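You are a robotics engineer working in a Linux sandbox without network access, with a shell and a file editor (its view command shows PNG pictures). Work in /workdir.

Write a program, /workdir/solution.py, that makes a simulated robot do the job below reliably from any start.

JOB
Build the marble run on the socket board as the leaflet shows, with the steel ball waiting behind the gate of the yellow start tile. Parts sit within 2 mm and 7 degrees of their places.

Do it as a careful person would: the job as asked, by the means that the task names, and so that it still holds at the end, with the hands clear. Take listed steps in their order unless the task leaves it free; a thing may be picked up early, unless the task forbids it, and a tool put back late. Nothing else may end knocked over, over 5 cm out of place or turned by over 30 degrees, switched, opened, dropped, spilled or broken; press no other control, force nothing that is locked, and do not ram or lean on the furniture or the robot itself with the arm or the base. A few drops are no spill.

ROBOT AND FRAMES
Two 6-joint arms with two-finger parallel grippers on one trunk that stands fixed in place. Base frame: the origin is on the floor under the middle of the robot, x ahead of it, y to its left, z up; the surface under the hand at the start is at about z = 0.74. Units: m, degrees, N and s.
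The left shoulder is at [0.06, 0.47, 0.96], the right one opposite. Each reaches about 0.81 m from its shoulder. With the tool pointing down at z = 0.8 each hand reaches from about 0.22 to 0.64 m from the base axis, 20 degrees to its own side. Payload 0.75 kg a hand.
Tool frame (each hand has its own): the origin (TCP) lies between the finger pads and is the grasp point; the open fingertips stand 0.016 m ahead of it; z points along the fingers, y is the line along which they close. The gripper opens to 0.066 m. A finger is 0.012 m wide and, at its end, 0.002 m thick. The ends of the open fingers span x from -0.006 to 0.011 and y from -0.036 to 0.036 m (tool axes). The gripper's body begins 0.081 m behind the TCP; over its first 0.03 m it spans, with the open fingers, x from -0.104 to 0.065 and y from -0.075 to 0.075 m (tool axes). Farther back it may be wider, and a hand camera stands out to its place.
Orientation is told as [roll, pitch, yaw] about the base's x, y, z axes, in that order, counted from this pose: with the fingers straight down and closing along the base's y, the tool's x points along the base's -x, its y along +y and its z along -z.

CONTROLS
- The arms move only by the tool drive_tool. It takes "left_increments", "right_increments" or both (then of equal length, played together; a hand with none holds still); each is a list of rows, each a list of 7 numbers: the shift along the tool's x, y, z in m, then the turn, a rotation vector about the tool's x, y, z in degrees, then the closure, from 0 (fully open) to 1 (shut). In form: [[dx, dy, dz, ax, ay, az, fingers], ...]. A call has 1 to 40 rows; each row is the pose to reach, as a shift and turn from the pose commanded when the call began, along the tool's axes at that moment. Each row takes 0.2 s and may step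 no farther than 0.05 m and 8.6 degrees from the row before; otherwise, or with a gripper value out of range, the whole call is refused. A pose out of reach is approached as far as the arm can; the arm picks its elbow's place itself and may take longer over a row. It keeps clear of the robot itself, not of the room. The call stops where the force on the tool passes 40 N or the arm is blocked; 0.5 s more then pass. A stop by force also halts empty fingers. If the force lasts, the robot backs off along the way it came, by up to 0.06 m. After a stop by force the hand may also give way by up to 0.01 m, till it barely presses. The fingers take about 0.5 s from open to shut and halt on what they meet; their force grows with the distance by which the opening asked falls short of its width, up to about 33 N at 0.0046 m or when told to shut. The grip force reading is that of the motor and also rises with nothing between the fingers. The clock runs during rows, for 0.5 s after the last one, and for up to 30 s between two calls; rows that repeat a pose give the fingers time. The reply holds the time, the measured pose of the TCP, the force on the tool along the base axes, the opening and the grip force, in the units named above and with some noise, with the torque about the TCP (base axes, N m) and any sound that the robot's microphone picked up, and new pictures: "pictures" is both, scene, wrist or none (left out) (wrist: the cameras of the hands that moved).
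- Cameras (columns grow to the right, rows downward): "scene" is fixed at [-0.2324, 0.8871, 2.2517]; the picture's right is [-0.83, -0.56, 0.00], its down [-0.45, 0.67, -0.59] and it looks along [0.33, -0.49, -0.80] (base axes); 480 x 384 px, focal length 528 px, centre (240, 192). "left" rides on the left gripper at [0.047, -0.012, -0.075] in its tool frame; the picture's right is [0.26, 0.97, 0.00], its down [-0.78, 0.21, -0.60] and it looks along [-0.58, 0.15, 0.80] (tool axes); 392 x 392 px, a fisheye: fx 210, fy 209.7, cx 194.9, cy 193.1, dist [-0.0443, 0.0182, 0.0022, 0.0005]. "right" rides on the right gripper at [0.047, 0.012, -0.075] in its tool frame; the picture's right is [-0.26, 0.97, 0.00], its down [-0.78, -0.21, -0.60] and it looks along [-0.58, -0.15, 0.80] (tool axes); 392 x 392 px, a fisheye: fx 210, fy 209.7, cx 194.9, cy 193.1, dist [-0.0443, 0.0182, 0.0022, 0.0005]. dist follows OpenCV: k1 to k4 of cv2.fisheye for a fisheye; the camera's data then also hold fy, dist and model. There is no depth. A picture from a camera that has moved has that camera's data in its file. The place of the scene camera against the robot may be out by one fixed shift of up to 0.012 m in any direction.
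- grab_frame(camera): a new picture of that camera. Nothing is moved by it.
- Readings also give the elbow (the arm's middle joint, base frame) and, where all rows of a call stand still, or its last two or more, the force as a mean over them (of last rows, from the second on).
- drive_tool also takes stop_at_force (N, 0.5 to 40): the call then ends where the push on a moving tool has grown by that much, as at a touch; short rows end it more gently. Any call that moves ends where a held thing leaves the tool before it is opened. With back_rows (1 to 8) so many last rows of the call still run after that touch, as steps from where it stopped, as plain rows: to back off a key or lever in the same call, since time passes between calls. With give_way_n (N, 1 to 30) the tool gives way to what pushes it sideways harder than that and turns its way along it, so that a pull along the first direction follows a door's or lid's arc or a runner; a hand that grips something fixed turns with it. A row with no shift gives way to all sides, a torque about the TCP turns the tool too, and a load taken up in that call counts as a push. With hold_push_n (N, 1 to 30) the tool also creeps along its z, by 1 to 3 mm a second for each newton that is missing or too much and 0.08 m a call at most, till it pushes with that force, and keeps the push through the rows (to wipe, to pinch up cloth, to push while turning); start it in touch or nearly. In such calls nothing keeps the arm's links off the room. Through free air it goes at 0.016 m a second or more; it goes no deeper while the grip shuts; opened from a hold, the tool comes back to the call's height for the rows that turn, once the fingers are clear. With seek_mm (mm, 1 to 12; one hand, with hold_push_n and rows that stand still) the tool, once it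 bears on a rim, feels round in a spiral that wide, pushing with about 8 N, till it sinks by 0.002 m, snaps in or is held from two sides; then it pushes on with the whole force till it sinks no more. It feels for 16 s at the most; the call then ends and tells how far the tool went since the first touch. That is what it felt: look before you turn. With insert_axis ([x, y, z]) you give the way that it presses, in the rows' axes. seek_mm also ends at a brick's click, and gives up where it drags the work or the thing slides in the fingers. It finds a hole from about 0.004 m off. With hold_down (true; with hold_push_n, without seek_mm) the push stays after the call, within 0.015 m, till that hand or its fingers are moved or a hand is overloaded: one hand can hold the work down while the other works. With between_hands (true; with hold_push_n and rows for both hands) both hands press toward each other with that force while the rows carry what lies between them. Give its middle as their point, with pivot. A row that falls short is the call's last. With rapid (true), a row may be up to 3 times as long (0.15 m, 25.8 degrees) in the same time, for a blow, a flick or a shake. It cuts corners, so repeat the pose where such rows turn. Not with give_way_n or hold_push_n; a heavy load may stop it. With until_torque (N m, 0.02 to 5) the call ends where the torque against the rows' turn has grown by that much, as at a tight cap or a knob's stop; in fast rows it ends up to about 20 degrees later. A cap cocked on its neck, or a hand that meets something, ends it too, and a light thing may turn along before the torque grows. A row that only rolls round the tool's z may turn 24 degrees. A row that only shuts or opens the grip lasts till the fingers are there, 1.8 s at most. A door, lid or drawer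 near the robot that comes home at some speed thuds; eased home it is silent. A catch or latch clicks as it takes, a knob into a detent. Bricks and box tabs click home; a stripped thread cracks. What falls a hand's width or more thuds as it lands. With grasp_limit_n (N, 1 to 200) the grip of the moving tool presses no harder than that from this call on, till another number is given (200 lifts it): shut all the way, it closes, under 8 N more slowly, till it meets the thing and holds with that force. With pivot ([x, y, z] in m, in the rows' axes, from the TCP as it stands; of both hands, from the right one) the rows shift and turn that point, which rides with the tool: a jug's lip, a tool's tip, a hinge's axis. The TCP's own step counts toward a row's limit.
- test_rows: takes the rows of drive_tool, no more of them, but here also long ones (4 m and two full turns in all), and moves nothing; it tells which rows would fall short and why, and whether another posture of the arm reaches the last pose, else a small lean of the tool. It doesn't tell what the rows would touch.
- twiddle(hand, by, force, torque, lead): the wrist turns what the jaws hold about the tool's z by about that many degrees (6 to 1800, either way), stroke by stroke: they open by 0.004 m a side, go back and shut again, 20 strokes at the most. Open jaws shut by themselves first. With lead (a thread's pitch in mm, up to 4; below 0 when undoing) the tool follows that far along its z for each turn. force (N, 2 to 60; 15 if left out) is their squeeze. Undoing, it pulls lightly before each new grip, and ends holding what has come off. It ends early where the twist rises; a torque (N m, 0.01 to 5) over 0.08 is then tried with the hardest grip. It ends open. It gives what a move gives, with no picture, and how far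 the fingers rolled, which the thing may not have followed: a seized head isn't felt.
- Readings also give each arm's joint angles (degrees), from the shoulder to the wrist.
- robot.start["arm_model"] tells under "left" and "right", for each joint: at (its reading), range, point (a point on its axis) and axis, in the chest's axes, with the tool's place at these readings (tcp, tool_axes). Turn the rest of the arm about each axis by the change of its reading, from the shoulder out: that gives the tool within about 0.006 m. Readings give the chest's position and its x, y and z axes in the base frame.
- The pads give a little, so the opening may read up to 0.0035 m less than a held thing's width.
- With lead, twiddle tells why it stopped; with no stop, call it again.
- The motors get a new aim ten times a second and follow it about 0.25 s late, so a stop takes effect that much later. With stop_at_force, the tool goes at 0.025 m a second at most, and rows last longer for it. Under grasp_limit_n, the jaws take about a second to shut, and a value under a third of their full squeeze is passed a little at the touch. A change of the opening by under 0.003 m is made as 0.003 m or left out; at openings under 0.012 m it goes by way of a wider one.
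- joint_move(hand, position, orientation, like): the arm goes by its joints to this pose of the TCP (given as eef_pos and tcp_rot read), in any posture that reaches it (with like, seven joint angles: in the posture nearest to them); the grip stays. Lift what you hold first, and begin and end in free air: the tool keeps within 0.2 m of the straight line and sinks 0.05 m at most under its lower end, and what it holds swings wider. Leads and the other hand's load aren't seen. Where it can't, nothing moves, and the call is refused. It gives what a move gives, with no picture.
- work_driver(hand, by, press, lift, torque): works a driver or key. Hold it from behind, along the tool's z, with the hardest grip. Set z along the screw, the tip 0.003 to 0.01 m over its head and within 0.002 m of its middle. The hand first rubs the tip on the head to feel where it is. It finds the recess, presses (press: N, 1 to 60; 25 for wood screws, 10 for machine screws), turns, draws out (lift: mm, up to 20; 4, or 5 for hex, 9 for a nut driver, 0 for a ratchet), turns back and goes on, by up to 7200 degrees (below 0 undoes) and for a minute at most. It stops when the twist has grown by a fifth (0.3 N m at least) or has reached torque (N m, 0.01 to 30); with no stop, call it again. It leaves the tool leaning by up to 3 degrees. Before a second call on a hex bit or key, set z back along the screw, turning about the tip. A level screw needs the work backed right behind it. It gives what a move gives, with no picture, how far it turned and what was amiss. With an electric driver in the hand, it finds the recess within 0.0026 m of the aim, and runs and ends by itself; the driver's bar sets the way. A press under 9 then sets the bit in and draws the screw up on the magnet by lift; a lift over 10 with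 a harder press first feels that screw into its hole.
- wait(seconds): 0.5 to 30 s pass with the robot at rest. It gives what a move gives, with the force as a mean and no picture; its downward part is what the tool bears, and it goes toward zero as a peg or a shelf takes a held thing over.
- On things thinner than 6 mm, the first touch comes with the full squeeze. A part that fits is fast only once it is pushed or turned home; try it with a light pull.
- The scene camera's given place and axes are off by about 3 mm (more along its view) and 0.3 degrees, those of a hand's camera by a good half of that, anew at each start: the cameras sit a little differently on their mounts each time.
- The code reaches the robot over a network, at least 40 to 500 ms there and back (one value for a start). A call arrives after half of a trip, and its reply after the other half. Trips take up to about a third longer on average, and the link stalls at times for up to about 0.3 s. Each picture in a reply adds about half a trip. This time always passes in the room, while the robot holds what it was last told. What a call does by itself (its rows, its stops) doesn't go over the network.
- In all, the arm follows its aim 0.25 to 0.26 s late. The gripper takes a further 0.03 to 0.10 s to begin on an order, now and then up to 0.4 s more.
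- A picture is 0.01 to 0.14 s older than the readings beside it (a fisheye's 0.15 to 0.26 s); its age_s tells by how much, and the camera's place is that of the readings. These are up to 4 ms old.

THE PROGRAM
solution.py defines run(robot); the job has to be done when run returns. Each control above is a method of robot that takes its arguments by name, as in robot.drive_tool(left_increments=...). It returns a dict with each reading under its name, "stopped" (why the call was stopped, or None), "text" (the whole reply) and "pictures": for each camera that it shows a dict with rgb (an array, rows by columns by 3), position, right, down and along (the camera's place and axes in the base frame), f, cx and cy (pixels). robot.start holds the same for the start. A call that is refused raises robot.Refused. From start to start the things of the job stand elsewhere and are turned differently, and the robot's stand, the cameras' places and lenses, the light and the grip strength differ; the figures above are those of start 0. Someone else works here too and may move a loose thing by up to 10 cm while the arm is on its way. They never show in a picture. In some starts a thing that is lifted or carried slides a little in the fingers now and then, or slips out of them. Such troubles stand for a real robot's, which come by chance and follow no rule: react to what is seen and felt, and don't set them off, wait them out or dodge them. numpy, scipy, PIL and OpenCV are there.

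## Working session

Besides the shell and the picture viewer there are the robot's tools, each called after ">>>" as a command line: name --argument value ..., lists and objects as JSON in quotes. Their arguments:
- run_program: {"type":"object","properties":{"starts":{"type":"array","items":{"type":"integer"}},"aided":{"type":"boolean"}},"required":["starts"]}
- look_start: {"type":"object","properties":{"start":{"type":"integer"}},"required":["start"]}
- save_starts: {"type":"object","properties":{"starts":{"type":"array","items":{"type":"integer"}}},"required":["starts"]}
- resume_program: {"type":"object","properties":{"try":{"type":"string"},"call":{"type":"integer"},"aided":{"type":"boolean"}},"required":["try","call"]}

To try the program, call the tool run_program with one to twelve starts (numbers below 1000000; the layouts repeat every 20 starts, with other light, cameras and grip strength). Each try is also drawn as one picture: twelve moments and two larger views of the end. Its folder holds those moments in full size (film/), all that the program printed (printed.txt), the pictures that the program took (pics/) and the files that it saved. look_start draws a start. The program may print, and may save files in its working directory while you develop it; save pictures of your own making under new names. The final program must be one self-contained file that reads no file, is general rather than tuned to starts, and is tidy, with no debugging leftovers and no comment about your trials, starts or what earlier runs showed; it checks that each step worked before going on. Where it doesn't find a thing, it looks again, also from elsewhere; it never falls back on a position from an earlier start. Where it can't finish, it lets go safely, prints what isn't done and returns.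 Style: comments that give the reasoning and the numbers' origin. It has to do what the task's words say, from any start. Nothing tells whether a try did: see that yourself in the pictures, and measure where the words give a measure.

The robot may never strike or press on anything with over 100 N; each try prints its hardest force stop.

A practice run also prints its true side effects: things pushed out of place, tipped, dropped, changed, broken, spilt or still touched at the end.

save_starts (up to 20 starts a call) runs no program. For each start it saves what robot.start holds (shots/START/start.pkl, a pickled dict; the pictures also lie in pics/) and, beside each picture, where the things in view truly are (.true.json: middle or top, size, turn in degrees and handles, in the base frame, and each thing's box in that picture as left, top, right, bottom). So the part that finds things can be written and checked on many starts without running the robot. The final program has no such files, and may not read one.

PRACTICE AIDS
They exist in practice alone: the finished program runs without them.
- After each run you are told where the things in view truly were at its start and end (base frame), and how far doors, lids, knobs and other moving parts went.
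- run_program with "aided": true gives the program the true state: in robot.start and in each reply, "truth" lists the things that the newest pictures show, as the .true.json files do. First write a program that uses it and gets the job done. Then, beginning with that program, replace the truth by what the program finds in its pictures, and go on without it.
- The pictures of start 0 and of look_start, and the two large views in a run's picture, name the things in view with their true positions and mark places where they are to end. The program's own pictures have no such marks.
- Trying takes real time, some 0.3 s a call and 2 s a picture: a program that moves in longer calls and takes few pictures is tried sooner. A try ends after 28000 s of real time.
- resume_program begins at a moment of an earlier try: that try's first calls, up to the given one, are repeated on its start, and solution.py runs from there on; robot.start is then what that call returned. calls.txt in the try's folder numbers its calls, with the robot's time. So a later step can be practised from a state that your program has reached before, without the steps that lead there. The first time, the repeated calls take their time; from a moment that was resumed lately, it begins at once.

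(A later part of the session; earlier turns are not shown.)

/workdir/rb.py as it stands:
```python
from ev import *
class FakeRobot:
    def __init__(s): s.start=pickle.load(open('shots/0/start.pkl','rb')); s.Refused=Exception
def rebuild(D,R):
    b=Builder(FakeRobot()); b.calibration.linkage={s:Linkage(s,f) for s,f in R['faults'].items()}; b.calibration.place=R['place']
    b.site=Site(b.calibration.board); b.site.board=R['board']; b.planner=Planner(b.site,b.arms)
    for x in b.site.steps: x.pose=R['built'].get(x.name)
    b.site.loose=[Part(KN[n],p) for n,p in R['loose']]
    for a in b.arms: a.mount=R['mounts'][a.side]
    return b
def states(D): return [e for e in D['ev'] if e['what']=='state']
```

```bash
cd /workdir && cat src/70_job.py
```

```text
# --------------------------------------------------------------------------
# The job
# --------------------------------------------------------------------------

SAFE_Z = TABLE_Z + 0.15   # a TCP at this height keeps the hand and its load over the finished run
PARKING = {"left": (0.31, 0.59, 0.96), "right": (0.34, -0.41, 0.96)}   # clear of the other arm and of the view of the run
MOST_CARRIES = 70         # the 16 parts take up to about 26, counting those to places in between
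MOST_STRAY = 0.6          # of the job's 2 mm and 7 degrees; the rest is for the pictures' error and the rails


class Builder:
    def __init__(self, robot):
        self.calibration = Calibration()
        self.arms = [Arm(robot, side, self.calibration) for side in ("right", "left")]
        self.busy = list(self.arms)   # the arms that are not parked
        self.site = self.planner = None
        self.load = None              # the part in the fingers

    # Getting about

    def rise(self, arm):
        """Go straight up out of the work."""
        if arm.tool[2, 3] < SAFE_Z - 0.01:
            arm.move(shift(z=SAFE_Z - arm.tool[2, 3]) @ arm.tool)

    def park(self, arm):
        self.rise(arm)
        spot = PARKING[arm.side]
        arm.swing(arm.linkage.solve(tool_pose(spot, bearing(arm.side, spot))))
        self.busy.remove(arm)

    def engage(self, arm):
        """Only one arm is over the table at a time."""
        for other in list(self.busy):
            if other is not arm:
                self.park(other)
        self.busy = [arm]

    def travel(self, arm, goal):
        """Go to a pose near the work, as low as is safe, since a part that slips from a low hand stays upright."""
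        self.engage(arm)
        points, load = hand_points(max(arm.gap, (1 - arm.closure) * FULL_GAP)), self.load
        if load:
            points = np.r_[points, carry(load.held, load.kind.hull)]
        # A ball that slips rolls on with the hand's speed.
        start, speed = arm.tool, 0.25 if not load else 0.06 if load.kind is BALL else 0.15
        for height in np.arange(min(start[2, 3], goal[2, 3]), SAFE_Z + 0.05, 0.01):
            up, over = (shift(z=max(0, height - pose[2, 3])) @ pose for pose in (start, goal))
            path = arm.sweep(up, over, speed)
            tools = np.array([arm.linkage.tool(q) for q in path])
            # On the way the joints trail their commands by up to a centimetre.
            if self.site.is_clear(carry(tools, points), 15 * MM, 11 * MM, load, TRAY_Z, leaflet=False).all():
                break
        rising = arm.straight(start, up, 0.1) if up[2, 3] > start[2, 3] else []
        sinking = arm.straight(over, goal, 0.1) if over[2, 3] > goal[2, 3] else []
        arm.follow(rising + rising[-1:] + path + path[-1:] + sinking)

    @staticmethod
    def reachable_view(arm, spot, twist, tilt, roll=0.0):
        """A tool pose at the spot, twisted from the arm's bearing; drawn back or righted as the arm needs, or None."""
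        heading = bearing(arm.side, spot)
        changes = sorted(itertools.product(range(25), range(9)), key=lambda change: change[0] + 2 * change[1])
        for back, righted in changes:
            position = spot - 0.01 * back * np.array([np.cos(heading), np.sin(heading), 0])
            pose = tool_pose(position, heading + twist, tilt - 5 * DEG * righted, roll)
            if arm.can_reach(pose, 2 * DEG):
                return pose
        return None

    # Finding things

    def find_board(self, arm, built=()):
        """Find the board from high up, trying several poses."""
        self.engage(arm)
        self.rise(arm)
        s = SIDE[arm.side]
        for x, y, z, tilt in ((0.42, 0.08, 0.96, 22), (0.36, 0.1, 1.0, 10), (0.46, 0.2, 0.98, 25), (0.38, -0.02, 1.0, 30)):
            arm.swing(arm.linkage.solve(tool_pose((x, s * y, z), -s * 15 * DEG, tilt * DEG)))
            fit = search_board(arm.look(), built)
            if fit:
                return fit
        raise Trouble("the socket board was not found")

    def calibrate(self, arm):
        """Look at the board from postures like those of the work, the first of them well above it."""
        fit = self.find_board(arm)
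        mount = find_mount(arm.side, [arm.picture, arm.robot.start["pictures"][arm.side]], arm.gap)
        fit = fit._replace(pose=arm.tool @ mount @ inv(arm.tool @ arm.mount) @ fit.pose)
        arm.mount = mount
        s, missed = SIDE[arm.side], 0
        self.note_board(arm, fit)
        middle = self.calibration.board[:3, 3]
        for forward, out, up, twist, tilt, roll in (
                (0.0, 0.08, 0.12, 20, 15, 0), (-0.01, 0.12, 0.06, -50, 0, 0), (-0.02, 0.1, 0.05, 90, 0, 0),
                (0.0, 0.03, 0.05, 0, 33, 0), (0.03, 0.09, 0.04, 30, 15, -15), (-0.14, 0.22, 0.07, 0, 15, 0)):
            pose = self.reachable_view(arm, middle + (forward, s * out, up), s * twist * DEG, tilt * DEG, s * roll * DEG)
            if pose is None:
                continue
            arm.follow(arm.sweep(arm.tool, pose))
            fit = fit_edges(arm.look(), self.calibration.board, SOCKET_EDGES, slack(10, 10, 3, 3), (10, 7, 5, 3, 2, 1.5))
            if fit.holds(0.8, 60):
                self.note_board(arm, fit)
            elif (missed := missed + 1) > 1:
                raise Trouble("the board is not where it was")

    def note_board(self, arm, fit):
        self.calibration.add(arm.side, arm.q, fit)
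        # Six errors of one standard deviation each come to 2.5.
        if self.calibration.worst_miss() > 15:
            raise Trouble("the board has moved between two pictures")

    def survey_views(self, step):
        """Yield pictures in which to seek a step's part: three of its tray, then of all the table, the likeliest places first.

        From high up the fingers leave a band of about 0.12 by 0.25 m free in each.  The trays stand 0.33 m to
        each side of the board.
        """
        site = self.site
        tray = [site.board[:2, 3] + (x, 0.33 if step.kind is RISER else -0.33) for x in (-0.13, 0.05, -0.05)]
        likely = [part.pose[:2, 3] for part in site.lost if part.kind is step.kind]
        likely += [(site.board @ step.seat())[:2, 3]] * (step.tries > 0)
        table = itertools.product(np.arange(0.29, 0.6, 0.1), np.arange(-0.5, 0.51, 0.2))
        for x, y in tray + likely[-3:] + sorted(table, key=lambda spot: norm(np.array(likely or tray) - spot, axis=1).min()):
            arm, spot = self.arms[int(y > 0)], np.array([x, y, BOARD_Z + 0.15])
            view = self.reachable_view(arm, spot, -bearing(arm.side, spot), 10 * DEG)
            if view is not None and site.hand_is_clear(view[None], FULL_GAP)[0]:
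                self.engage(arm)
                self.rise(arm)
                arm.closure = 0.0
                arm.follow(arm.sweep(arm.tool, view))
                yield arm.look()
        # What doesn't show from high up may yet show from close by.
        for part in [part for part in site.lost if part.kind is step.kind]:
            yield self.close_in(part.kind, part.pose, []).look()

    def close_in(self, kind, pose, views):
        """Bring a camera close to a part, to another view than those listed; returns the arm."""
        arm, view = self.planner.view(kind, pose, views)
        views.append(view)
        arm.closure = 0.0
        self.travel(arm, view)
        return arm

    def find(self, step):
        """The loose parts for a step.  All that lies on their tray is noted, so that the fingers keep off it."""
        site, kind = self.site, step.kind
        if site.missing(kind) > 0:
            neighbours = [other for other in KINDS if (other is RISER) == (kind is RISER)]
            for number, shot in enumerate(self.survey_views(step)):
                site.scan(shot, neighbours, fallen=number > 2)
                if all(site.missing(other) <= 0 for other in (neighbours if number < 2 else [kind])):
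                    break
        parts = [part for part in site.loose if part.kind is kind]
        if not parts:
            raise NotFound(f"no {kind.name} was found")
        # One that lies on the board or close by would be in the way.
        return [part for part in parts if apart(part.pose, site.board) < 0.19] or parts

    def sight(self, shot, part):
        """A loose part's pose, close to where it was last seen."""
        lean, yaw = (2, 10) if isinstance(part.kind, Disc) else (0.5, 3)
        slacks = slack(3, 1.5, lean, yaw), slack(5, 5, 10, 2 * yaw)
        fit = locate(shot.behind(self.site.solids(part)), part.kind, part.pose, *slacks)
        if not fit.holds(part.kind.likely):
            raise Trouble(f"the {part.kind.name} is no longer where it was seen")
        return fit.pose if part.kind.leans(fit.pose) else level(*fit.pose[:3, 3], yaw_of(fit.pose))

    def range_ball(self, arm, shot, ball):
        """The ball is too small to tell its height by its size; a second line of sight tells it to about 1 mm."""
        hover = arm.tool
        views = [hover @ shift(-15 * MM, side * 26 * MM) for side in (-1, 1)]
        views = [view for view in views if arm.can_reach(view) and self.site.hand_is_clear(view[None], arm.gap, ball)[0]]
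        if views:
            arm.move(views[0])
            second = arm.look()
            seen = self.sight(second, ball)
            height = min(np.arange(TABLE_Z + 4 * MM, TABLE_Z + 35 * MM, 0.25 * MM),
                         key=lambda z: apart(shot.along_sight(ball.pose, z), second.along_sight(seen, z)))
            # If that about agrees with where it was thought to lie, the two are equally good.
            agrees = abs(height - ball.pose[2, 3]) < 4 * MM
            ball.pose = shot.along_sight(ball.pose, (height + ball.pose[2, 3]) / 2 if agrees else height)
            arm.move(hover)

    def sight_load(self, arm, shot, fresh=False):
        """See how the part sits in the fingers now."""
        part = self.load
        if not part.kind.fills(arm.gap):
            raise Trouble(f"the {part.kind.name} has slipped out")
        # The ball mirrors the black fingers, and can't slide far without falling.
        if part.kind is not BALL:
            fit = locate_held(shot, part.kind, arm.tool, part.held, fresh)
            if not fit.holds(part.kind.likely - 0.1):
                raise Trouble(f"the {part.kind.name} is not seen in the fingers")
            part.held = inv(arm.tool) @ fit.pose
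        part.pose = arm.tool @ part.held

    # Carrying one part

    def approach(self, parts, step):
        """Hover over a part as last seen from there, and return the plan for it."""
        looked = None
        # Two views may each speak for the other's grip, so turning the hand away costs more from look to look.
        for inertia in (0.3, 0.3, 1, 10, 100, 100):
            leg = self.planner.best_leg(parts, self.site.board @ step.seat(), inertia)
            part, arm, kind = leg.part, leg.arm, leg.part.kind
            hover = shift(z=HOVER) @ part.pose @ leg.grip
            if looked is arm and apart(hover, arm.tool) < 12 * MM and angle_between(hover, arm.tool) < 12 * DEG:
                return leg
            arm.closure = 1 - kind.opening / FULL_GAP
            self.travel(arm, hover)
            shot, expected = arm.look(), part.pose
            part.pose = self.sight(shot, part)
            if kind is BALL:
                self.range_ball(arm, shot, part)
            # A fit stays a little toward the height that it sets out from.
            parts, looked = [part], arm if abs((part.pose - expected)[2, 3]) < 5 * MM else None
        raise Trouble(f"the {kind.name} does not stay put")

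    @staticmethod
    def straddle(arm, kind, grip):
        """Bring the open fingers down beside a part."""
        # Just over the part the fingers are centred, so that neither comes down on it.
        entry = drawn_back(grip, 11 * MM)
        arm.move(entry, speed=0.06)
        if np.abs(to_step(inv(entry @ PINCH) @ arm.tool @ PINCH)[:2]).max() > 1.3 * MM:
            arm.line_up(PINCH, entry @ PINCH, slack(0.8, 1, 3, 3), -1 * MM, tries=5)
        arm.move(grip, speed=0.04)
        # A finger that meets the part well before the other shoves it, and rolls a rail over.
        if abs((inv(grip @ PINCH) @ arm.tool @ PINCH)[1, 3]) > 1.0 * MM:
            arm.line_up(PINCH, grip @ PINCH, slack(0.55, 1, 3, 3) * (4, 1, 1, 1, 1, 1), 0, tries=4)
        for _ in range(2):
            high = (arm.tool @ PINCH - grip @ PINCH)[2, 3]
            if abs(high) > 1.0 * MM:
                arm.lower(high)
        if (arm.tool @ PINCH - grip @ PINCH)[2, 3] > 4 * MM:
            raise Trouble(f"the fingers do not get down beside the {kind.name}")

    def pick(self, leg):
        """Take the part and lift it."""
        part, arm, kind = leg.part, leg.arm, leg.part.kind
        self.straddle(arm, kind, part.pose @ leg.grip)
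        part.held, part.taken_at = inv(arm.tool) @ part.pose, arm.tool
        arm.set_gap(0)
        if not kind.fills(arm.gap):
            raise Trouble(f"the fingers missed the {kind.name}")
        self.load = part
        arm.move(shift(z=HOVER) @ arm.tool, speed=0.06)
        self.sight_load(arm, arm.look(), fresh=True)

    def put_down(self, leg):
        """Leave the part at a place in between; there a millimetre more or less doesn't matter."""
        part, arm = leg.part, leg.arm
        self.travel(arm, shift(z=HOVER) @ leg.goal @ inv(part.held))
        self.sight_load(arm, arm.look())
        arm.move(shift(z=2.5 * MM) @ leg.goal @ inv(part.held), speed=0.04)
        arm.lower((arm.tool @ part.held - leg.goal)[2, 3] - 0.5 * MM)
        part.pose = level(*(arm.tool @ part.held)[:2, 3], leg.goal[2, 3], yaw_of(arm.tool @ part.held))
        self.let_go(arm)

    def insert(self, leg, step):
        """Line the part up over its seat and let it drop in.

        Pushed down in the fingers, a part goes in only if it is right to half a millimetre, and
        may shove the loose board; let go just over its seat, it finds its way from 2 mm off.
        """
        part, arm, kind, site = leg.part, leg.arm, leg.part.kind, self.site
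        way = inv(site.board @ step.seat()) @ leg.goal
        above = kind.guided + kind.width / 2 * np.sin(lean_of(way)) - kind.drop + 3.5 * MM
        step.tries += 1
        self.travel(arm, shift(z=HOVER) @ leg.goal @ inv(part.held))
        for attempt in range(9):
            shot = arm.look()
            self.sight_load(arm, shot)
            goal = shift(z=kind.drop) @ site.track_seat(shot.behind(kind.solids(part.pose)), step) @ way
            miss = to_step(inv(goal) @ part.pose)
            high = (part.pose - goal)[2, 3]
            if high < kind.within[2] and norm(np.delete(miss / kind.within, 2)) < 2 + 0.3 * attempt:
                self.let_go(arm)
                return
            if high > 10 * MM or norm(miss[:2]) > 4 * MM or norm(miss[3:]) > 6 * DEG:
                if high < above:
                    arm.lower(high - above)
                arm.move(shift(z=above) @ goal @ inv(part.held), speed=0.05)
            arm.line_up(part.held, goal, kind.within, above)
            arm.lower((arm.tool @ part.held - goal)[2, 3])
        raise Trouble(f"the {kind.name} does not line up with its seat")

    def let_go(self, arm):
        arm.set_gap(self.load.kind.opening)
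        self.load = None
        arm.move(drawn_back(arm.tool, HOVER), speed=0.05)

    def check(self, arm, step):
        """Look at a step's seat, and count the step as built if its part sits there; returns the part's fit, if it is seen."""
        site, kind = self.site, step.kind
        shot = arm.look()
        step.pose = None
        seat = site.track_seat(shot.behind(kind.solids(site.board @ step.seat())), step)
        fit = locate(shot.behind(site.solids()), kind, seat, kind.play, slack(4, 4, 10, 60 if isinstance(kind, Disc) else 4))
        seat = kind.turned_like(seat, fit.pose)
        miss = to_step(inv(seat) @ fit.pose)
        # At an empty seat about 40 % of the edges match by chance, and more where the fit is free to roam.
        if fit.holds(0.6) and kind.sits(miss):
            step.pose = inv(site.board) @ seat @ level(miss[0], miss[1], 0, miss[5])
        elif not fit.holds(kind.likely + 0.07, 0.45 * kind.edge_count):
            return None
        elif miss[2] < -6 * MM and isinstance(kind, Disc):   # the riser under it
            return None
        return fit

    def carry(self, step):
        """Take a part to a step's seat, or on its way there."""
        leg = self.approach(self.find(step), step)
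        self.pick(leg)
        if not leg.final:
            self.put_down(leg)
            return
        self.insert(leg, step)
        self.site.loose.remove(leg.part)
        self.check(leg.arm, step)
        if step.pose is None:
            self.examine(step, [leg.arm.tool])
        if step.pose is not None and isinstance(step.kind, Tile) and step.stray() > MOST_STRAY:
            self.straighten(step)

    # Putting things right

    def examine(self, step, views=()):
        """Check a step from close by, and from up to three sides before giving it up."""
        views, askew = list(views), []
        while len(views) < 3:
            fit = self.check(self.close_in(step.kind, self.site.board @ step.seat(), views), step)
            if step.pose is not None:
                return
            askew += [fit] if fit else []
        if askew:
            print(f"{step.name}: it lies askew")
            self.site.loose.append(Part(step.kind, max(askew, key=lambda fit: 2 * fit.matched - fit.shown).pose))

    def straighten(self, step):
        """Look at a tile and set it right if need be: each socket of its tower has 0.5 mm and 4 degrees of play."""
        site, kind, choice = self.site, step.kind, self.planner.grip_in_place(step)
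        if choice is None:
            print(f"{step.name}: no hand gets at it to set it right")
            return
        arm, grip = choice
        arm.closure = 1 - kind.opening / FULL_GAP
        for attempt in range(4):
            self.travel(arm, shift(z=HOVER) @ site.board @ step.pose @ grip)
            shot = arm.look()
            site.track_board(shot, step.pose[:3, 3], but=step)
            if not site.track_tile(shot, step, slack(1, 0.3, 0.3, 5)) or step.stray() < MOST_STRAY + 0.07 * attempt:
                return
            if attempt < 3:
                tile, goal = site.board @ step.pose, site.board @ step.nominal
                self.straddle(arm, kind, tile @ grip)
                held = inv(arm.tool) @ tile
                held[1, 3] = 0   # the fingers centre it as they shut
                arm.set_gap(0)
                arm.move(goal @ inv(held), speed=0.02)
                arm.line_up(held, goal, slack(0.35, 1, 1.5, 1.2), 0, tries=5)
                arm.set_gap(kind.opening)
                arm.move(shift(z=HOVER) @ arm.tool, speed=0.05)
                step.pose = step.nominal
        print(f"{step.name}: it stays off its place by {step.stray():.0%} of what is allowed")

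    def inspect(self):
        """Check each part that has none on it, from the top down, and the seat that a part was last brought to."""
        for step in reversed(self.site.steps):
            if step.tries and all(under.pose is not None for under in step.rests_on) and not self.site.is_covered(step):
                self.examine(step)

    def free_hands(self):
        """Put what is still held back where it was taken, open the fingers and get clear."""
        for arm in self.busy:
            if self.load and self.load.kind.fills(arm.gap):
                try:
                    arm.move(shift(z=HOVER / 2) @ arm.tool, speed=0.05)
                    self.travel(arm, shift(z=HOVER) @ self.load.taken_at)
                    arm.move(shift(z=2 * MM) @ self.load.taken_at, speed=0.03)
                except Trouble as trouble:
                    print(f"Putting the {self.load.kind.name} back: {trouble}")
            if self.load:
                self.load.pose, self.load = self.load.taken_at @ self.load.held, None
            arm.set_gap(min(FULL_GAP, arm.gap + 10 * MM))
            self.rise(arm)

    def recover(self):
        """Whatever went wrong, anything may have moved: find the board, check the run, and forget the loose parts."""
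        site = self.site
        self.free_hands()
        site.lost, site.loose = site.lost + site.loose, []
        board = self.find_board(self.busy[0], [(step.kind, step.pose) for step in site.built()]).pose
        site.board = level(*board[:2, 3], self.calibration.board[2, 3], yaw_of(board))
        site.track_board(self.busy[0].shot())
        self.inspect()

    # The whole job

    def prepare(self):
        self.calibration.reset()
        for arm in self.arms:
            self.calibrate(arm)
        self.site = Site(self.calibration.board)
        self.planner = Planner(self.site, self.arms)

    def build(self):
        troubles, troubled = Counter(), False
        for _ in range(MOST_CARRIES):
            try:
                if self.site is None:
                    self.prepare()
                elif troubled:
                    self.recover()
                troubled = False
                if self.site.next_step():
                    self.carry(self.site.next_step())
                if not self.site.next_step():
                    for step in self.site.built():
                        if isinstance(step.kind, Tile):
                            self.straighten(step)
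                    self.inspect()
                if not self.site.next_step():
                    return
            except Trouble as trouble:
                print(f"Trouble: {trouble}")
                troubled = True
                step = self.site and self.site.next_step()
                troubles[str(trouble), step] += 1
                if troubles[str(trouble), step] == trouble.repeats:
                    if step is None:
                        return
                    step.given_up = True

    def finish(self):
        """Leave the hands empty and clear of the table, and tell what is missing."""
        try:
            self.free_hands()
            for arm in list(self.busy):
                self.park(arm)
        except Trouble as trouble:
            print(f"The hands may not be clear: {trouble}")
        if self.site is None:
            print("Not done: nothing is built")
        elif unbuilt := [step.name for step in self.site.steps if step.pose is None]:
            print("Not done: " + "; ".join(unbuilt))


def run(robot):
    builder = Builder(robot)
    try:
        builder.build()
    finally:
        builder.finish()
```

```bash
cd /workdir && cat res.py; echo ------; cat dev.py; echo ------; cat ev.py; echo -----; cat t58.py; cat build.sh
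```

```text
# res.py RUN PATTERN [k]: write resume.py with the state at the k-th carry whose step matches
from ev import *
import base64, zlib
def plain(x):
    if isinstance(x,np.ndarray): return x.tolist()
    if isinstance(x,dict): return {k:plain(v) for k,v in x.items()}
    if isinstance(x,(list,tuple)): return [plain(v) for v in x]
    if isinstance(x,np.generic): return x.item()
    return x
D=load(sys.argv[1]); k=int(sys.argv[3]) if len(sys.argv)>3 else 0
S=[e for e in D['ev'] if e['what']=='state' and sys.argv[2] in e['step']]
if S: R=S[k]
else:
    R=dict([e for e in D['ev'] if e['what']=='build_in'][-1]); C=Calibration(); last=None; R['mounts']={}
    for i,e in enumerate(D['shots']):
        if e['tag'][1]!='calibrate': continue
        side=e['side']; mount=R['mounts'][side]=[x['mount'] for x in D['shots'][i+1:] if x['side']==side][0]
        s=mk(e); s.eye=C.linkage[side].tool(e['q'])@mount
        f=search_board(s) if side!=last else fit_edges(s,C.board,SOCKET_EDGES,slack(10,10,3,3),(10,7,5,3,2,1.5)); last=side
        C.add(side,e['q'],f)
    R.update(faults={s:l.faults for s,l in C.linkage.items()},place=C.place,tries={},closure=dict(left=0,right=0),busy=[D['shots'][R['shot']]['side']],loose=[])
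open('resume.py','w').write('RESUME[0]=%r\n'%base64.b64encode(zlib.compress(pickle.dumps(plain(R),2))).decode()); print('call',R['n'],R['step'])
------


# ---- development harness
import pickle, time, traceback, base64, zlib
LOG=[]; SHOTS=[]; TAG=['','']; EV=[]; ROB=[None]; RESUME=[None]; ONLY=['']; LOOPS=[0]
class Done(Exception): pass
ARMED=[]; DROP={}
np.set_printoptions(precision=1,suppress=True,linewidth=200)
def st(M): s=to_step(M); return np.r_[s[:3]/MM,s[3:]/DEG]
class Logged:
    def __init__(s,r): s.r=r; s.start=r.start; s.Refused=r.Refused; s.clock=0; s.n=0
    def __getattr__(s,name):
        def f(**k):
            cut=False
            if name=='drive_tool' and ARMED:
                (key,rows),=k.items(); share,closure=ARMED.pop(); i=int(share*(len(rows)-1)); cut=True
                k={key:[r[:6]+[closure if j>=i else r[6]] for j,r in enumerate((rows+rows[-1:]*3)[:i+3][:40])]}
            o=getattr(s.r,name)(**k); s.n+=1
            if cut: o['stopped']='test drop at %s'%o[key[:-11]+'_eef_pos']
            s.n+=0; s.clock=o.get('clock',s.clock)
            LOG.append((s.n,name,tuple(TAG),k,{a:b for a,b in o.items() if a not in('pictures',) and (a!='text' or o.get('stopped'))}))
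            return o
        return f
def ev(what,**k): EV.append(dict(what=what,n=ROB[0].n,clock=ROB[0].clock,step=TAG[0],phase=TAG[1],shot=len(SHOTS)-1,**k))
_look=Arm.look
def look(self):
    shot=_look(self); p=self.picture
    SHOTS.append(dict(n=self.robot.n,tag=tuple(TAG),side=self.side,q=self.q.copy(),gap=self.gap,tool=self.tool,mount=self.mount,
        pic={k:v for k,v in p.items() if k!='rgb'},png=cv2.imencode('.png',np.asarray(p['rgb']))[1].tobytes()))
    return shot
Arm.look=look
_locate=locate
def locate(shot,kind,guess,*a,**k):
    f=_locate(shot,kind,guess,*a,**k); ev('locate',kind=kind.name,guess=guess,args=a,kw=k,fit=tuple(f),blocks=[tuple(b) for b in shot.blocks]); return f
def _wrap(cls,name,phase=False,rec=None):
    g=getattr(cls,name)
    def f(*a,**k):
        old=TAG[1]
        if phase: TAG[1]=name
        if name=='carry' and ONLY[0] and not any(p in a[1].name for p in ONLY[0].split('|')): raise Done()
        if name=='carry': TAG[0]=a[1].name; ev('state',**_full(a[0]))
        if name=='straighten': TAG[0]='str'+a[1].name[-1]; ev('state',**_full(a[0]))
        if name=='inspect' and TAG[0][:3]=='str': TAG[0]='final'
        if name=='recover': TAG[0]='recover%d'%ROB[0].n
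        n0=ROB[0].n
        try:
            r=g(*a,**k)
            if rec: ev(name,n0=n0,**rec(r,*a,**k))
            return r
        except Trouble as t:
            if not hasattr(t,'seen'): t.seen=1; ev('trouble',text=str(t))
            raise
        finally: TAG[1]=old
    setattr(cls,name,f)
def _state(s): return dict(board=s.board.copy(),built={x.name:x.pose for x in s.built()},loose=[(p.kind.name,p.pose.copy()) for p in s.loose])
def _full(b): return dict(_state(b.site),faults={s:l.faults for s,l in b.calibration.linkage.items()},place=b.calibration.place,
    mounts={a.side:a.mount for a in b.arms},closure={a.side:a.closure for a in b.arms},busy=[a.side for a in b.busy],tries={x.name:x.tries for x in b.site.steps})
_wrap(Builder,'carry')
_carry=Builder.carry
def carry_again(b,step):
    _carry(b,step)
    if step.pose is not None and LOOPS[0]>0:
        LOOPS[0]-=1; b.site.loose.append(Part(step.kind,b.site.board@step.pose)); step.pose=None
Builder.carry=carry_again
_travel=Builder.travel
def travel(b,arm,goal):
    todo=[v for k,v in DROP.items() if k in TAG[0] and v]
    if b.load and todo and TAG[1] in('insert','put_down'):
        share=todo[0].pop(0)
        if share is not None: ARMED.append((share,max(0,1-(b.load.kind.width+12*MM)/FULL_GAP)))
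    _travel(b,arm,goal)
Builder.travel=travel
SPOIL=[]
_let_go=Builder.let_go
def let_go(b,arm):
    if TAG[1]=='insert' and SPOIL:
        d=SPOIL.pop(0); arm.move(shift(z=6*MM)@arm.tool,speed=0.03); arm.move(shift(*np.array(d)*MM)@shift(z=-3*MM)@arm.tool,speed=0.03)
    _let_go(b,arm)
Builder.let_go=let_go
for _n in ('calibrate','put_down','recover','insert','examine','free_hands','find_board','inspect','straighten'): _wrap(Builder,_n,True)
_wrap(Builder,'find',True)
_wrap(Site,'scan',True,lambda r,s,shot,kinds,**k:_state(s))
_wrap(Site,'track_seat',True,lambda r,s,shot,step:dict(seat=r))
_wrap(Site,'track_tile',False,lambda r,s,shot,step,*a:dict(ok=r,name=step.name,twist=yaw_of(inv(step.nominal)@step.pose)/DEG,off=(inv(step.nominal)@step.pose)[:2,3]/MM))
_wrap(Builder,'approach',True,lambda r,*a:dict(cost=r.cost,side=r.arm.side,grip=r.grip,goal=r.goal,final=r.final,pose=r.part.pose))
_wrap(Builder,'pick',True,lambda r,b,leg:dict(held=leg.part.held,grip=leg.grip,gap=leg.arm.gap))
_wrap(Builder,'range_ball',False,lambda r,b,arm,shot,ball:dict(pose=ball.pose))
def _miss(r,b,arm,step):
    if r is None: return dict(ok=False,miss=np.full(6,np.nan),name=step.name)
    r=r.pose
    return dict(ok=step.pose is not None,name=step.name,miss=st(inv(step.kind.turned_like(b.site.board@step.seat(),r))@r))
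_wrap(Builder,'check',True,_miss)
_wrap(Site,'track_board',rec=lambda r,s,shot,near=None,**k:dict(fit=tuple(r),near=near,**_state(s)))
_wrap(Arm,'line_up',rec=lambda r,arm,held,goal,*a,**k:dict(ok=r,miss=st(inv(goal)@arm.tool@held)))
_wrap(Arm,'lower',rec=lambda r,arm,d,**k:dict(depth=d,tool=arm.tool))
_wrap(Arm,'set_gap',rec=lambda r,arm,g:dict(asked=g,gap=arm.gap,tool=arm.tool))
_wrap(Builder,'finish',rec=lambda r,b:_state(b.site) if b.site else {})
_prepare=Builder.prepare
def prepare(b):
    if RESUME[0] is None: return _prepare(b)
    R=pickle.loads(zlib.decompress(base64.b64decode(RESUME[0]))); kinds={k.name:k for k in KINDS}; N=np.array
    b.calibration.linkage={s:Linkage(s,N(f)) for s,f in R['faults'].items()}; b.calibration.place=N(R['place'])
    b.site=Site(b.calibration.board); b.site.board=N(R['board']); b.planner=Planner(b.site,b.arms)
    for x in b.site.steps:
        if x.name in R['built']: x.pose=N(R['built'][x.name])
        x.tries=R['tries'].get(x.name,int(x.name in R['built']))
    b.site.loose=[Part(kinds[n],N(p)) for n,p in R['loose']]; b.busy=[a for a in b.arms if a.side in R['busy']]
    ROB[0].n=R['n']
    for a in b.arms: a.mount=N(R['mounts'][a.side]); a.closure=R['closure'][a.side]; a.swing(a.q)
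Builder.prepare=prepare
_run=run
def run(robot):
    ROB[0]=Logged(robot)
    try: _run(ROB[0])
    except Done: pass
    except Exception: traceback.print_exc()
    finally:
        pickle.dump(dict(log=LOG,shots=SHOTS,ev=EV),open('log.pkl','wb')); print('clock %.0f calls %d shots %d'%(ROB[0].clock,ROB[0].n,len(SHOTS)))
------
from dv import *
KN={k.name:k for k in (RISER,BEND,CATCH,START,SHORT_RAIL,LONG_RAIL,BALL)}
def f1(a): return '['+' '.join('%.1f'%x for x in np.ravel(a))+']'
def gdesc(e):
    g=e['pose']@e['grip']; z=g[:3,2]; return '%s%.0f'%(e['side'][0].upper(),np.degrees(np.arccos(-z[2])))
def lines(D,pat='',scan=False):
    cur=None;out=[]
    for e in D['ev']:
        if pat and not any(p in e['step'] for p in pat.split('|')): continue
        if e['step']!=cur: cur=e['step']; out.append('\n== '+cur+' t=%.0f:'%e['clock'])
        w=e['what']
        if w=='locate':
            if e['phase']=='scan' and not scan: continue
            out.append('#%d %s %d/%d %s;'%(e['shot'],e['phase'][:4],e['fit'][2],e['fit'][3],f1(st(inv(e['guess'])@e['fit'][0]))))
        elif w=='approach': out.append('\n  LEG %s %s c%.1f n=%d;'%(gdesc(e),'final' if e['final'] else 'relay',e['cost'],e['n']))
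        elif w=='pick': out.append('gap %.1f held%s\n  '%(e['gap']*1e3,f1(st(e['grip']@e['held']))))
        elif w=='track_board': out.append('B %d/%d;'%e['fit'][2:])
        elif w=='line_up': out.append('LU%d%s;'%(e['n']-e['n0'],'' if e['ok'] else '!'))
        elif w=='check': out.append('CHECK %s %s'%(e['ok'],f1(e['miss'])))
        elif w=='trouble': out.append('TROUBLE(n=%d) %s;'%(e['n'],e['text']))
    return ' '.join(out)
def brief(D):
    S={}
    for e in D['ev']:
        s=S.setdefault(e['step'],[]); w=e['what']
        if w=='approach': s.append(gdesc(e))
        elif w=='locate' and e['phase']=='insert' or w=='track_seat' and 'ball' in e['step'] and e['phase']=='track_seat' and 0: s.append('.')
        elif w=='track_tile' and e['phase']=='straighten': s.append('%+.1f%s'%(e['twist'],'' if e['ok'] else '?'))
        elif w=='check': s.append('' if e['ok'] else 'X'+f1(e['miss']))
        elif w=='trouble': s.append('T')
    return ' '.join(k.replace('riser ','r').replace(' of tower ','/').replace('the ','').replace('rail from tower ','rail').replace(' to ','').replace(' tile','').replace('white ','').replace('orange ','').replace('yellow ','').replace(' behind gate','')+':'+''.join(v) for k,v in S.items() if k)
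def show(D,k,S=2,crop=None,gamma=1,over=True):
    s=mk(D['shots'][k]); items=[]; c=None
    for e in D['ev']:
        if e['shot']==k and e['what']=='locate' and e['phase']!='scan':
            kind=KN[e['kind']]; P=e['fit'][0]; E=kind.edges(eye_of(s,P)); pts=carry(P,E.points); c=s.pixels(P[:3,3][None])[0]
            items.append((pts[s.behind(e['blocks']).shows(pts)],(0,255,0)))
    im=draw(s,items if over else [],S,gamma=gamma)
    if crop:
        c=np.array([196,150]) if c is None else c; x,y=(np.clip(c,crop,392-crop)*S).astype(int); im=im[y-crop*S:y+crop*S,x-crop*S:x+crop*S]
    return np.ascontiguousarray(im)
if __name__=='__main__':
    if len(sys.argv)==2:
        for r in sorted(glob.glob(f'runs/{sys.argv[1]}*')): print(r[5:],brief(load(r[5:])))
    else: print(lines(load(sys.argv[1]),sys.argv[2]))
-----
# final miss of each part from its nominal place, by the program's own last look
from rb import *
import glob
S=Site(level(0.5,0,0.756,-90*DEG)); nom={}
for x in S.steps: x.pose=x.nominal if x.nominal is not None else x.seat(); nom[x.name]=(x.kind,x.pose)
short=lambda n:n.replace('riser ','r').replace(' of tower ','/').replace('the ','').replace('rail from tower ','R').replace(' to ','').replace(' tile','').replace('white ','').replace('orange ','').replace('yellow ','').replace(' behind gate','')
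rows=[]
for r in sorted(sum([glob.glob(f'runs/{p}*') for p in sys.argv[1].split(',')],[])):
    D=load(r[5:]); e=[e for e in D['ev'] if e['what']=='finish'][-1]
    for n,p in e['built'].items():
        k,q=nom[n]
        if k is BALL: continue
        m=to_step(inv(k.turned_like(q,p))@p); rows.append((short(n),r[5:],m[0]/MM,m[1]/MM,m[5]/DEG))
for n in sorted({r[0] for r in rows}):
    v=[r for r in rows if r[0]==n]; a=np.array([r[2:] for r in v]); d=np.hypot(a[:,0],a[:,1]); o=np.argsort(-d)[:3]
    print('%-9s mean %s sd %s max yaw %.1f worst'%(n,np.round(a.mean(0),2),np.round(a.std(0),2),np.abs(a[:,2]).max()),' '.join('%.1f(%s %.1f %.1f %.1f)'%(d[i],v[i][1][-3:],*a[i]) for i in o))
#!/bin/bash
# build.sh [extra files]: lib.py = src only; solution.py = src + extras
cd /workdir; cat src/*.py > lib.py; cat lib.py "$@" > solution.py
```

```bash
cd /workdir && cat src/55_site.py src/50_arm.py
```

```text
# --------------------------------------------------------------------------
# The run as the leaflet shows it, and what is known to stand where
# --------------------------------------------------------------------------

TRAY_Z = TABLE_Z + 4 * MM

# The corners of the board in the ball's order: risers, tile, and the tile's turn that points its pockets along the run.
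TOWERS = ((4, START, 60), (3, BEND, 180), (1, BEND, 120), (0, CATCH, -60))


class Step:
    """One part of the run: its kind, and the earlier steps that it rests on."""

    def __init__(self, name, kind, rests_on=(), nominal=None):
        self.name, self.kind, self.rests_on, self.nominal = name, kind, rests_on, nominal
        self.pose = None   # in the board's axes, once it has been seen in its place
        self.tries = 0     # parts that have been brought to its seat
        self.given_up = False

    def seat(self):
        """Where it belongs, in the board's axes, going by how the parts under it came to lie.

        Where it has play, the aim is halfway back to the leaflet's place, so that the run does not drift.
        """
        under = [step.pose for step in self.rests_on]
        if self.kind is BALL:
            return under[0] @ shift(-8.5 * MM, 0, 15.5 * MM)
        if isinstance(self.kind, Rail):
            # The rods' ends lie on the pockets' floors, 4.6 mm up and 26.7 mm from each tile's middle.
            ends = []
            for step, other in zip(self.rests_on, under[::-1]):
                pockets = [carry(step.pose @ turn("z", port * DEG), (26.7 * MM, 0, 4.6 * MM)) for port in step.kind.ports]
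                ends.append(min(pockets, key=lambda pocket: norm(pocket - other[:3, 3])))
            x, y, z = ends[1] - ends[0]
            seat = level(*np.mean(ends, 0), np.arctan2(y, x)) @ turn("y", -np.arctan2(z, np.hypot(x, y)))
            back = np.mean([step.nominal[:2, 3] for step in self.rests_on], 0) - seat[:2, 3]
            return seat @ shift(x=back @ seat[:2, 0] / 2)
        if not under:
            return self.nominal
        return between(self.nominal, shift(z=STOREY) @ RISER.turned_like(under[0], self.nominal), 0.5)

    def stray(self):
        """How far a built tile is from the leaflet's place, as a share of the 2 mm or the 7 degrees that the job allows."""
        return max(apart(self.pose, self.nominal) / (2 * MM), angle_between(self.pose, self.nominal) / (7 * DEG))


def leaflet_steps(board):
    """Risers, tiles, rails, ball; within each the far ones first, so that the hand need not reach over them."""
    def remoteness(step):
        spot = carry(board, np.mean([s.nominal[:3, 3] for s in step.rests_on], 0) if step.nominal is None
                     else step.nominal[:3, 3])
        return -round(min(norm((spot - shoulder(side))[:2]) for side in SIDE), 3)

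    risers, tiles = [], []
    for number, (corner, (count, kind, yaw)) in enumerate(zip(CORNERS, TOWERS), 1):
        under = ()
        for storey in range(count):
            risers.append(Step(f"riser {storey + 1} of tower {number}", RISER, under, level(*corner[:2], storey * STOREY)))
            under = (risers[-1],)
        tiles.append(Step(f"the {kind.name} of tower {number}", kind, under, level(*corner[:2], count * STOREY, yaw * DEG)))
    rails = [Step(f"the rail from tower {k + 1} to {k + 2}", kind, tiles[k:k + 2])
             for k, kind in enumerate((SHORT_RAIL, LONG_RAIL, SHORT_RAIL))]
    ball = Step("the ball behind the gate", BALL, tiles[:1])
    return [step for group in (risers, tiles, rails) for step in sorted(group, key=remoteness)] + [ball]


class Part:
    """A part that is not built in."""

    def __init__(self, kind, pose):
        self.kind, self.pose = kind, pose
        self.held = self.taken_at = None   # in the fingers: its pose in the tool's axes, and where the tool took it


class Site:
    """The board, the run on it so far, and the loose parts."""

    def __init__(self, board):
        self.board = board
        self.steps = leaflet_steps(board)
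        self.loose = []
        self.lost = []   # parts that were loose before a trouble and have not been seen again

    def built(self):
        return [step for step in self.steps if step.pose is not None]

    def next_step(self):
        """The first step that is neither built nor given up, and has something to rest on."""
        return next((step for step in self.steps if step.pose is None and not step.given_up
                     and all(under.pose is not None for under in step.rests_on)), None)

    def carried_by(self, step):
        return [other for other in self.built() if step in other.rests_on]

    def is_covered(self, step):
        """Whether a part rests on a step, in its place or askew."""
        seat = self.board @ step.seat()
        lying = [part for part in self.loose if apart(part.pose, seat) < (part.kind.size + 30) * MM]
        return bool(self.carried_by(step) or isinstance(step.kind, Disc) and lying)

    def solids(self, but=None):
        """Everything but the board, less one part or step."""
        things = [(part.kind, part.pose) for part in self.loose if part is not but]
        things += [(step.kind, self.board @ step.pose) for step in self.built() if step is not but]
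        return [solid for kind, pose in things for solid in kind.solids(pose)]

    def is_clear(self, points, beside, above, but=None, floor=TABLE_Z, leaflet=True):
        """For each set of points (sets, points, 3): whether all keep their distance from everything."""
        sockets = carry(self.board, SOCKETS)
        x, y, z = np.moveaxis(points, -1, 0)
        z = z - above
        # The leaflet is about as wide as 0.5 m, stands 4 cm or more behind the board and leans back by 17 degrees.
        wall = sockets[:, 0].max() + BOARD_MARGIN + 0.04 + 0.3 * (z - TABLE_Z) if leaflet else np.inf
        ahead, aside = x - self.board[0, 3], y - self.board[1, 3]
        clear = (z > floor) & ((x < wall) | (np.abs(aside) > 0.26))
        # The basket, 0.09 m high, begins just beyond the far right corner of the tiles' tray.
        clear &= (z > TABLE_Z + 0.09) | (aside > beside - 0.45) | (ahead < 0.04 - beside)
        for middle, radius, _, high in [Solid(p[:2], BOARD_MARGIN, TABLE_Z, p[2]) for p in sockets] + self.solids(but):
            clear &= (z > high) | ((x - middle[0]) ** 2 + (y - middle[1]) ** 2 > (radius + beside) ** 2)
        return clear.all(1)

    def hand_is_clear(self, tools, gap, but=None, floor=TABLE_Z):
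        """The fingertips may just touch what they stand over; the farther from them, the more room is kept."""
        points = hand_points(gap)
        room = ramp(PINCH[2, 3] - points[:, 2], 0, 60 * MM)
        return self.is_clear(carry(tools, points), (3 + 7 * room) * MM, (-0.7 + 9 * room) * MM, but, floor)

    def track_board(self, shot, near=(0, 0, 0), but=None):
        """Fit the board and its towers' tops (but one) to a picture, truest at a point of the board's axes.

        This follows the board as it gets nudged, and takes out what the calibration has left.
        """
        tops = [step for step in self.built() if isinstance(step.kind, Disc) and step is not but
                and not any(isinstance(other.kind, Disc) for other in self.carried_by(step))]
        anchor = shift(*near)
        edges = joined([SOCKET_EDGES] + [step.kind.edges(eye_of(shot, self.board @ step.pose)).at(step.pose) for step in tops])
        edges = edges.at(inv(anchor))
        guess = self.board @ anchor
        fit = fit_edges(shot.behind(self.solids()), level(*guess[:3, 3], yaw_of(guess)),
                        edges[norm(edges.points, axis=1) < 0.17], slack(3, 0.7, 0.15, 0.7), (6, 4, 3, 2, 1.5))
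        if fit.shown >= 20:
            if not fit.holds(0.55):
                raise Trouble("the board is not where it was")
            self.board = fit.pose @ inv(anchor)
        return fit

    def track_tile(self, shot, step, *slacks):
        """Note how a built tile has shifted and turned in its tower's play; False if the picture doesn't tell."""
        fit = locate(shot.behind(self.solids(but=step)), step.kind, self.board @ step.pose, *slacks)
        if not fit.holds(0.82, 33):
            return False
        moved = inv(self.board @ step.pose) @ fit.pose
        step.pose = step.pose @ level(*moved[:2, 3], 0, yaw_of(moved))
        return True

    def track_seat(self, shot, step):
        """A step's seat as a picture shows it."""
        self.track_board(shot, step.seat()[:3, 3])
        for under in step.rests_on:
            if isinstance(under.kind, Tile):
                self.track_tile(shot, under, slack(0.15, 0.1, 0.1, 0.5), slack(1, 0.1, 0.1, 2.5))
        return self.board @ step.seat()

    def is_over_board(self, pose):
        return norm(carry(self.board, SOCKETS)[:, :2] - pose[:2, 3], axis=1).min() < BOARD_MARGIN

    def scan(self, shot, kinds, fallen=False):
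        """Add the loose parts of these kinds that a picture shows, as they are laid out or also as they lie fallen."""
        for kind, height in [(kind, height) for kind in kinds for height in kind.sought_at[:None if fallen else 1]]:
            if self.missing(kind) > 0:
                # The real ones are nearly always first among what looks like them.
                for guess in itertools.islice(spot(shot.behind(self.solids()), kind, TABLE_Z + height), self.missing(kind) + 5):
                    pose = self.identify(shot, kind, guess) if self.missing(kind) > 0 else None
                    if pose is not None:
                        self.loose.append(Part(kind, pose))
                        self.lost = [part for part in self.lost
                                     if part.kind is not kind or self.missing(kind) > 0 and apart(part.pose, pose) > 0.02]

    def identify(self, shot, kind, guess):
        """The pose of a part that isn't known yet, near a guess; None if there is no such part."""
        on_board = shot.along_sight(guess, BOARD_Z - PEG / 2 + kind.stands)
        if self.is_over_board(on_board):
            guess = on_board
        if any(norm(guess[:2, 3] - solid.middle) < solid.radius + 9 * MM for solid in self.solids()):
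            return None
        yaw = 60 if isinstance(kind, Disc) else 2
        for loose in slack(3, 3, 1.5, yaw), slack(4, 6, 10, yaw):
            fit = locate(shot.behind(self.solids()), kind, guess, loose)
            # On the tray, half of the long rail is much like a short one, and a rail's plate like the ball.
            distinct = stands_out(shot, kind, fit.pose) > kind.distinct[guess is on_board]
            if distinct and fit.holds(kind.sure, (kind.sure - 0.1) * kind.edge_count):
                # Taken to lie too high, it costs a second look; too low, the hand would run into it.
                return shot.along_sight(fit.pose, max(fit.pose[2, 3], guess[2, 3] - 2 * MM))
        return None

    def missing(self, kind):
        """How many more parts of a kind the run needs than are known."""
        needed = sum(step.kind is kind and step.pose is None and not step.given_up for step in self.steps)
        return needed - sum(part.kind is kind for part in self.loose)


# --------------------------------------------------------------------------
# Moving an arm
# --------------------------------------------------------------------------

def resting(side, q):
    """The command at which the joints rest at q; they sag in proportion to their load."""
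    return q - np.array([0, 0.18, 0.075, 0.6, 0.6, 0]) * DEG * weight_torques(side, q)


def stiction(side, q):
    """How far beyond that a command must lead for a joint to move (command less reading, going both ways)."""
    return np.array([0.18, 0.38 + 0.095 * weight_torques(side, q)[1], 0.47, 0.33, 0.28, 0.35]) * DEG


def bearing(side, position):
    offset = np.asarray(position)[:2] - shoulder(side)[:2]
    return np.arctan2(offset[1], offset[0])


class Arm:
    """One arm, moved in true poses and with its joints' friction allowed for."""

    def __init__(self, robot, side, calibration):
        self.robot, self.side, self.calibration = robot, side, calibration
        self.mount = nominal_mount(side)
        self.closure = 0.0
        self.picture = robot.start["pictures"].get(side)
        self.read(robot.start)
        self.command = read_pose(side, robot.start)   # rows count from it

    @property
    def linkage(self):
        return self.calibration.linkage[self.side]

    @property
    def tool(self):
        return self.linkage.tool(self.q)

    def read(self, reply):
        self.q = read_joints(self.side, reply)
        self.gap = reply[self.side + "_finger_gap"]

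    def can_reach(self, pose, spare=0.0):
        return joint_room(self.linkage.solve(pose)).min() >= spare

    def strain(self, poses):
        """A cost for each of many poses that grows toward the joints' limits; infinite close to them."""
        usual = self.linkage.bend(np.array([0, 45, 70, 0, 50, 0]) * DEG)
        room = joint_room(joints_for(self.side, poses) - usual)
        return np.where(room.min(1) > 3 * DEG, 2 * (ramp(room, 15 * DEG, 0) ** 2).sum(1), np.inf)

    def swing(self, q):
        """Go by joint_move, which also sets the command anew; only for free air."""
        self.command = chain(self.side, resting(self.side, q))[0]
        angles = Rotation.from_matrix((self.command @ DOWN)[:3, :3]).as_euler("xyz", degrees=True)
        try:
            self.robot.joint_move(hand=self.side, position=self.command[:3, 3].tolist(), orientation=angles.tolist())
        except self.robot.Refused as refusal:
            raise Trouble(f"the {self.side} arm refused a move: {refusal}") from refusal
        # It returns as the arm arrives, and a picture is up to 0.26 s old.
        self.read(self.robot.wait(seconds=0.5))

    def play(self, commands):
        """Send joint commands, one a row; steps that are too long for a row are split."""
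        poses, last = [], self.command
        for q in commands:
            pose = chain(self.side, q)[0]
            step = to_step(inv(last) @ pose)
            parts = 1 + int(max(norm(step[:3]) / 0.049, norm(step[3:]) / (8.5 * DEG)))
            poses += [between(last, pose, (k + 1) / parts) for k in range(parts)]
            last = pose
        for first in range(0, len(poses), 40):
            batch = poses[first:first + 40]
            steps = [to_step(inv(self.command) @ pose) for pose in batch]
            rows = [np.r_[step[:3], step[3:] / DEG, self.closure].tolist() for step in steps]
            reply = self.robot.drive_tool(**{self.side + "_increments": rows})
            self.read(reply)
            self.command = batch[-1]
            if reply["stopped"] or "out of reach" in reply["text"]:
                self.swing(self.q)
                raise Trouble(f"the {self.side} arm was stopped: {reply['stopped'] or 'out of reach'}")

    def follow(self, path):
        """Go through joint readings, one a row, each joint's command leading it by its friction."""
        commands, lead, last = [], np.zeros(6), self.q
        for q in path:
            lead = np.clip(lead + (q - last) / (0.15 * DEG), -1, 1)
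            commands.append(resting(self.side, q) + lead * stiction(self.side, q))
            last = q
        self.play(commands + [commands[-1], resting(self.side, last)])

    def straight(self, start, end, speed):
        step = to_step(inv(start) @ end)
        rows = 1 + int(max(norm(step[:3]) / (0.2 * speed), norm(step[3:]) / (7 * DEG)))
        return [self.linkage.solve(between(start, end, (k + 1) / rows)) for k in range(rows)]

    def move(self, *poses, speed=0.15):
        """Go in straight lines through true poses."""
        self.follow([q for a, b in zip((self.tool,) + poses, poses) for q in self.straight(a, b, speed)])

    def sweep(self, start, end, speed=0.2):
        """The way between two poses by the joints, at a height that changes evenly."""
        q0, q1 = self.linkage.solve(start), self.linkage.solve(end)
        rows = 1 + int(max(norm((end - start)[:3, 3]) / (0.2 * speed), np.abs(q1 - q0).max() / (7 * DEG)))
        path = []
        for share in np.arange(1, rows + 1) / rows:
            q = q0 + share * (q1 - q0)
            pose = self.linkage.tool(q)
            pose[2, 3] = start[2, 3] + share * (end[2, 3] - start[2, 3])
            lifted = self.linkage.solve(pose)
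            path.append(lifted if joint_room(lifted).min() > -3 * DEG else q)
        return path

    def lever(self, point):
        """How a point that rides with the tool shifts and turns with each joint."""
        _, points, axes = chain(self.side, self.q + self.linkage.bend(self.q))
        return np.r_[np.cross(axes, point - points).T, axes.T]

    @staticmethod
    def best_nudge(effects, miss):
        """The step of all joints but the shoulder that leaves the least miss, though each joint that moves adds scatter."""
        scatter = np.array([0.08, 0.2, 0.12, 0.18, 0.16]) * DEG
        long = 1.5 * DEG   # longer steps are shunned: they gain little where two joints nearly do the same
        options = []
        for used in list(itertools.product((0, 1), repeat=5))[1:]:
            rows = effects * used
            step = np.linalg.solve(rows.T @ rows + np.eye(5) / long ** 2, rows.T @ miss)
            options.append((norm(rows @ step - miss) ** 2 + norm(step / long) ** 2 + norm(rows * scatter) ** 2 / 2, step))
        return np.insert(min(options, key=lambda option: option[0])[1], 1, 0.0)

    def line_up(self, held, goal, within, above, tries=14):
        """Bring what rides on the tool (held) to where lowering the shoulder alone takes it to the goal.

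        The joints move in jerks of about 0.2 degrees.  That is 2 mm from the shoulder
        but 0.6 mm from the wrist, so the wrist is nudged till a jerk lands well.  This is
        done so far above the goal that nothing is touched; within is in the goal's axes.
        """
        heading = turn("z", -np.arctan2(goal[1, 0], goal[0, 0]))[:3, :3]
        weights = np.delete(np.kron(np.eye(2), heading) / within[:, None], 2, 0)
        for number in range(tries):
            now = self.tool @ held
            lever = self.lever(now[:3, 3])
            miss = np.r_[(goal - now)[:3, 3], to_step(goal @ inv(now))[3:]]
            high = -miss[2]
            # Whatever changes the height will be made up for by the shoulder.
            levelled = weights @ (np.eye(6) - np.outer(lever[:, 1] / lever[2, 1], np.eye(6)[2]))
            miss, others = levelled @ miss, levelled @ np.delete(lever, 1, 1)
            if norm(miss) < 1.35 + 0.05 * number:
                return True
            step = self.best_nudge(others, miss)
            # Any joint may go a jerk farther than it is meant to.
            lowest = high + lever[2] @ step - norm(lever[2] * (step != 0)) * 0.25 * DEG
            if min(high, lowest) < above - 2.5 * MM:
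                self.lower(min(high, lowest) - above)
                continue
            stick = stiction(self.side, self.q)
            far = np.abs(step) > 0.3 * DEG
            rest = resting(self.side, self.q + np.where(far, step, 0))
            push = np.where(far, stick, np.maximum(np.abs(step) / 0.22, 1.3 * stick)) * np.sign(step)
            self.play([rest + push] * (2 if far.any() else 1) + [rest])
        return False

    def lower(self, depth, speed=0.02):
        """Lower the hand by the shoulder alone, so that the other joints stay as they were lined up."""
        angle = -depth / self.lever(self.tool[:3, 3])[2, 1]
        rows = 1 + int(abs(depth) / (0.2 * speed))
        self.follow([self.q + np.eye(6)[1] * angle * (k + 1) / rows for k in range(rows)])

    def set_gap(self, gap):
        """Open or shut the fingers while the arm rests."""
        self.closure = float(np.clip(1 - gap / FULL_GAP, 0, 1))
        self.play([resting(self.side, self.q)] * 2)

    def shot(self):
        """The latest picture, with the camera's pose as now calibrated."""
        shot = Shot(self.picture, self.tool @ self.mount)
        mask_hand(shot, self.tool, self.gap)
        return shot

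    def look(self):
        self.picture = self.robot.grab_frame(camera=self.side)["pictures"][self.side]
        return self.shot()
```

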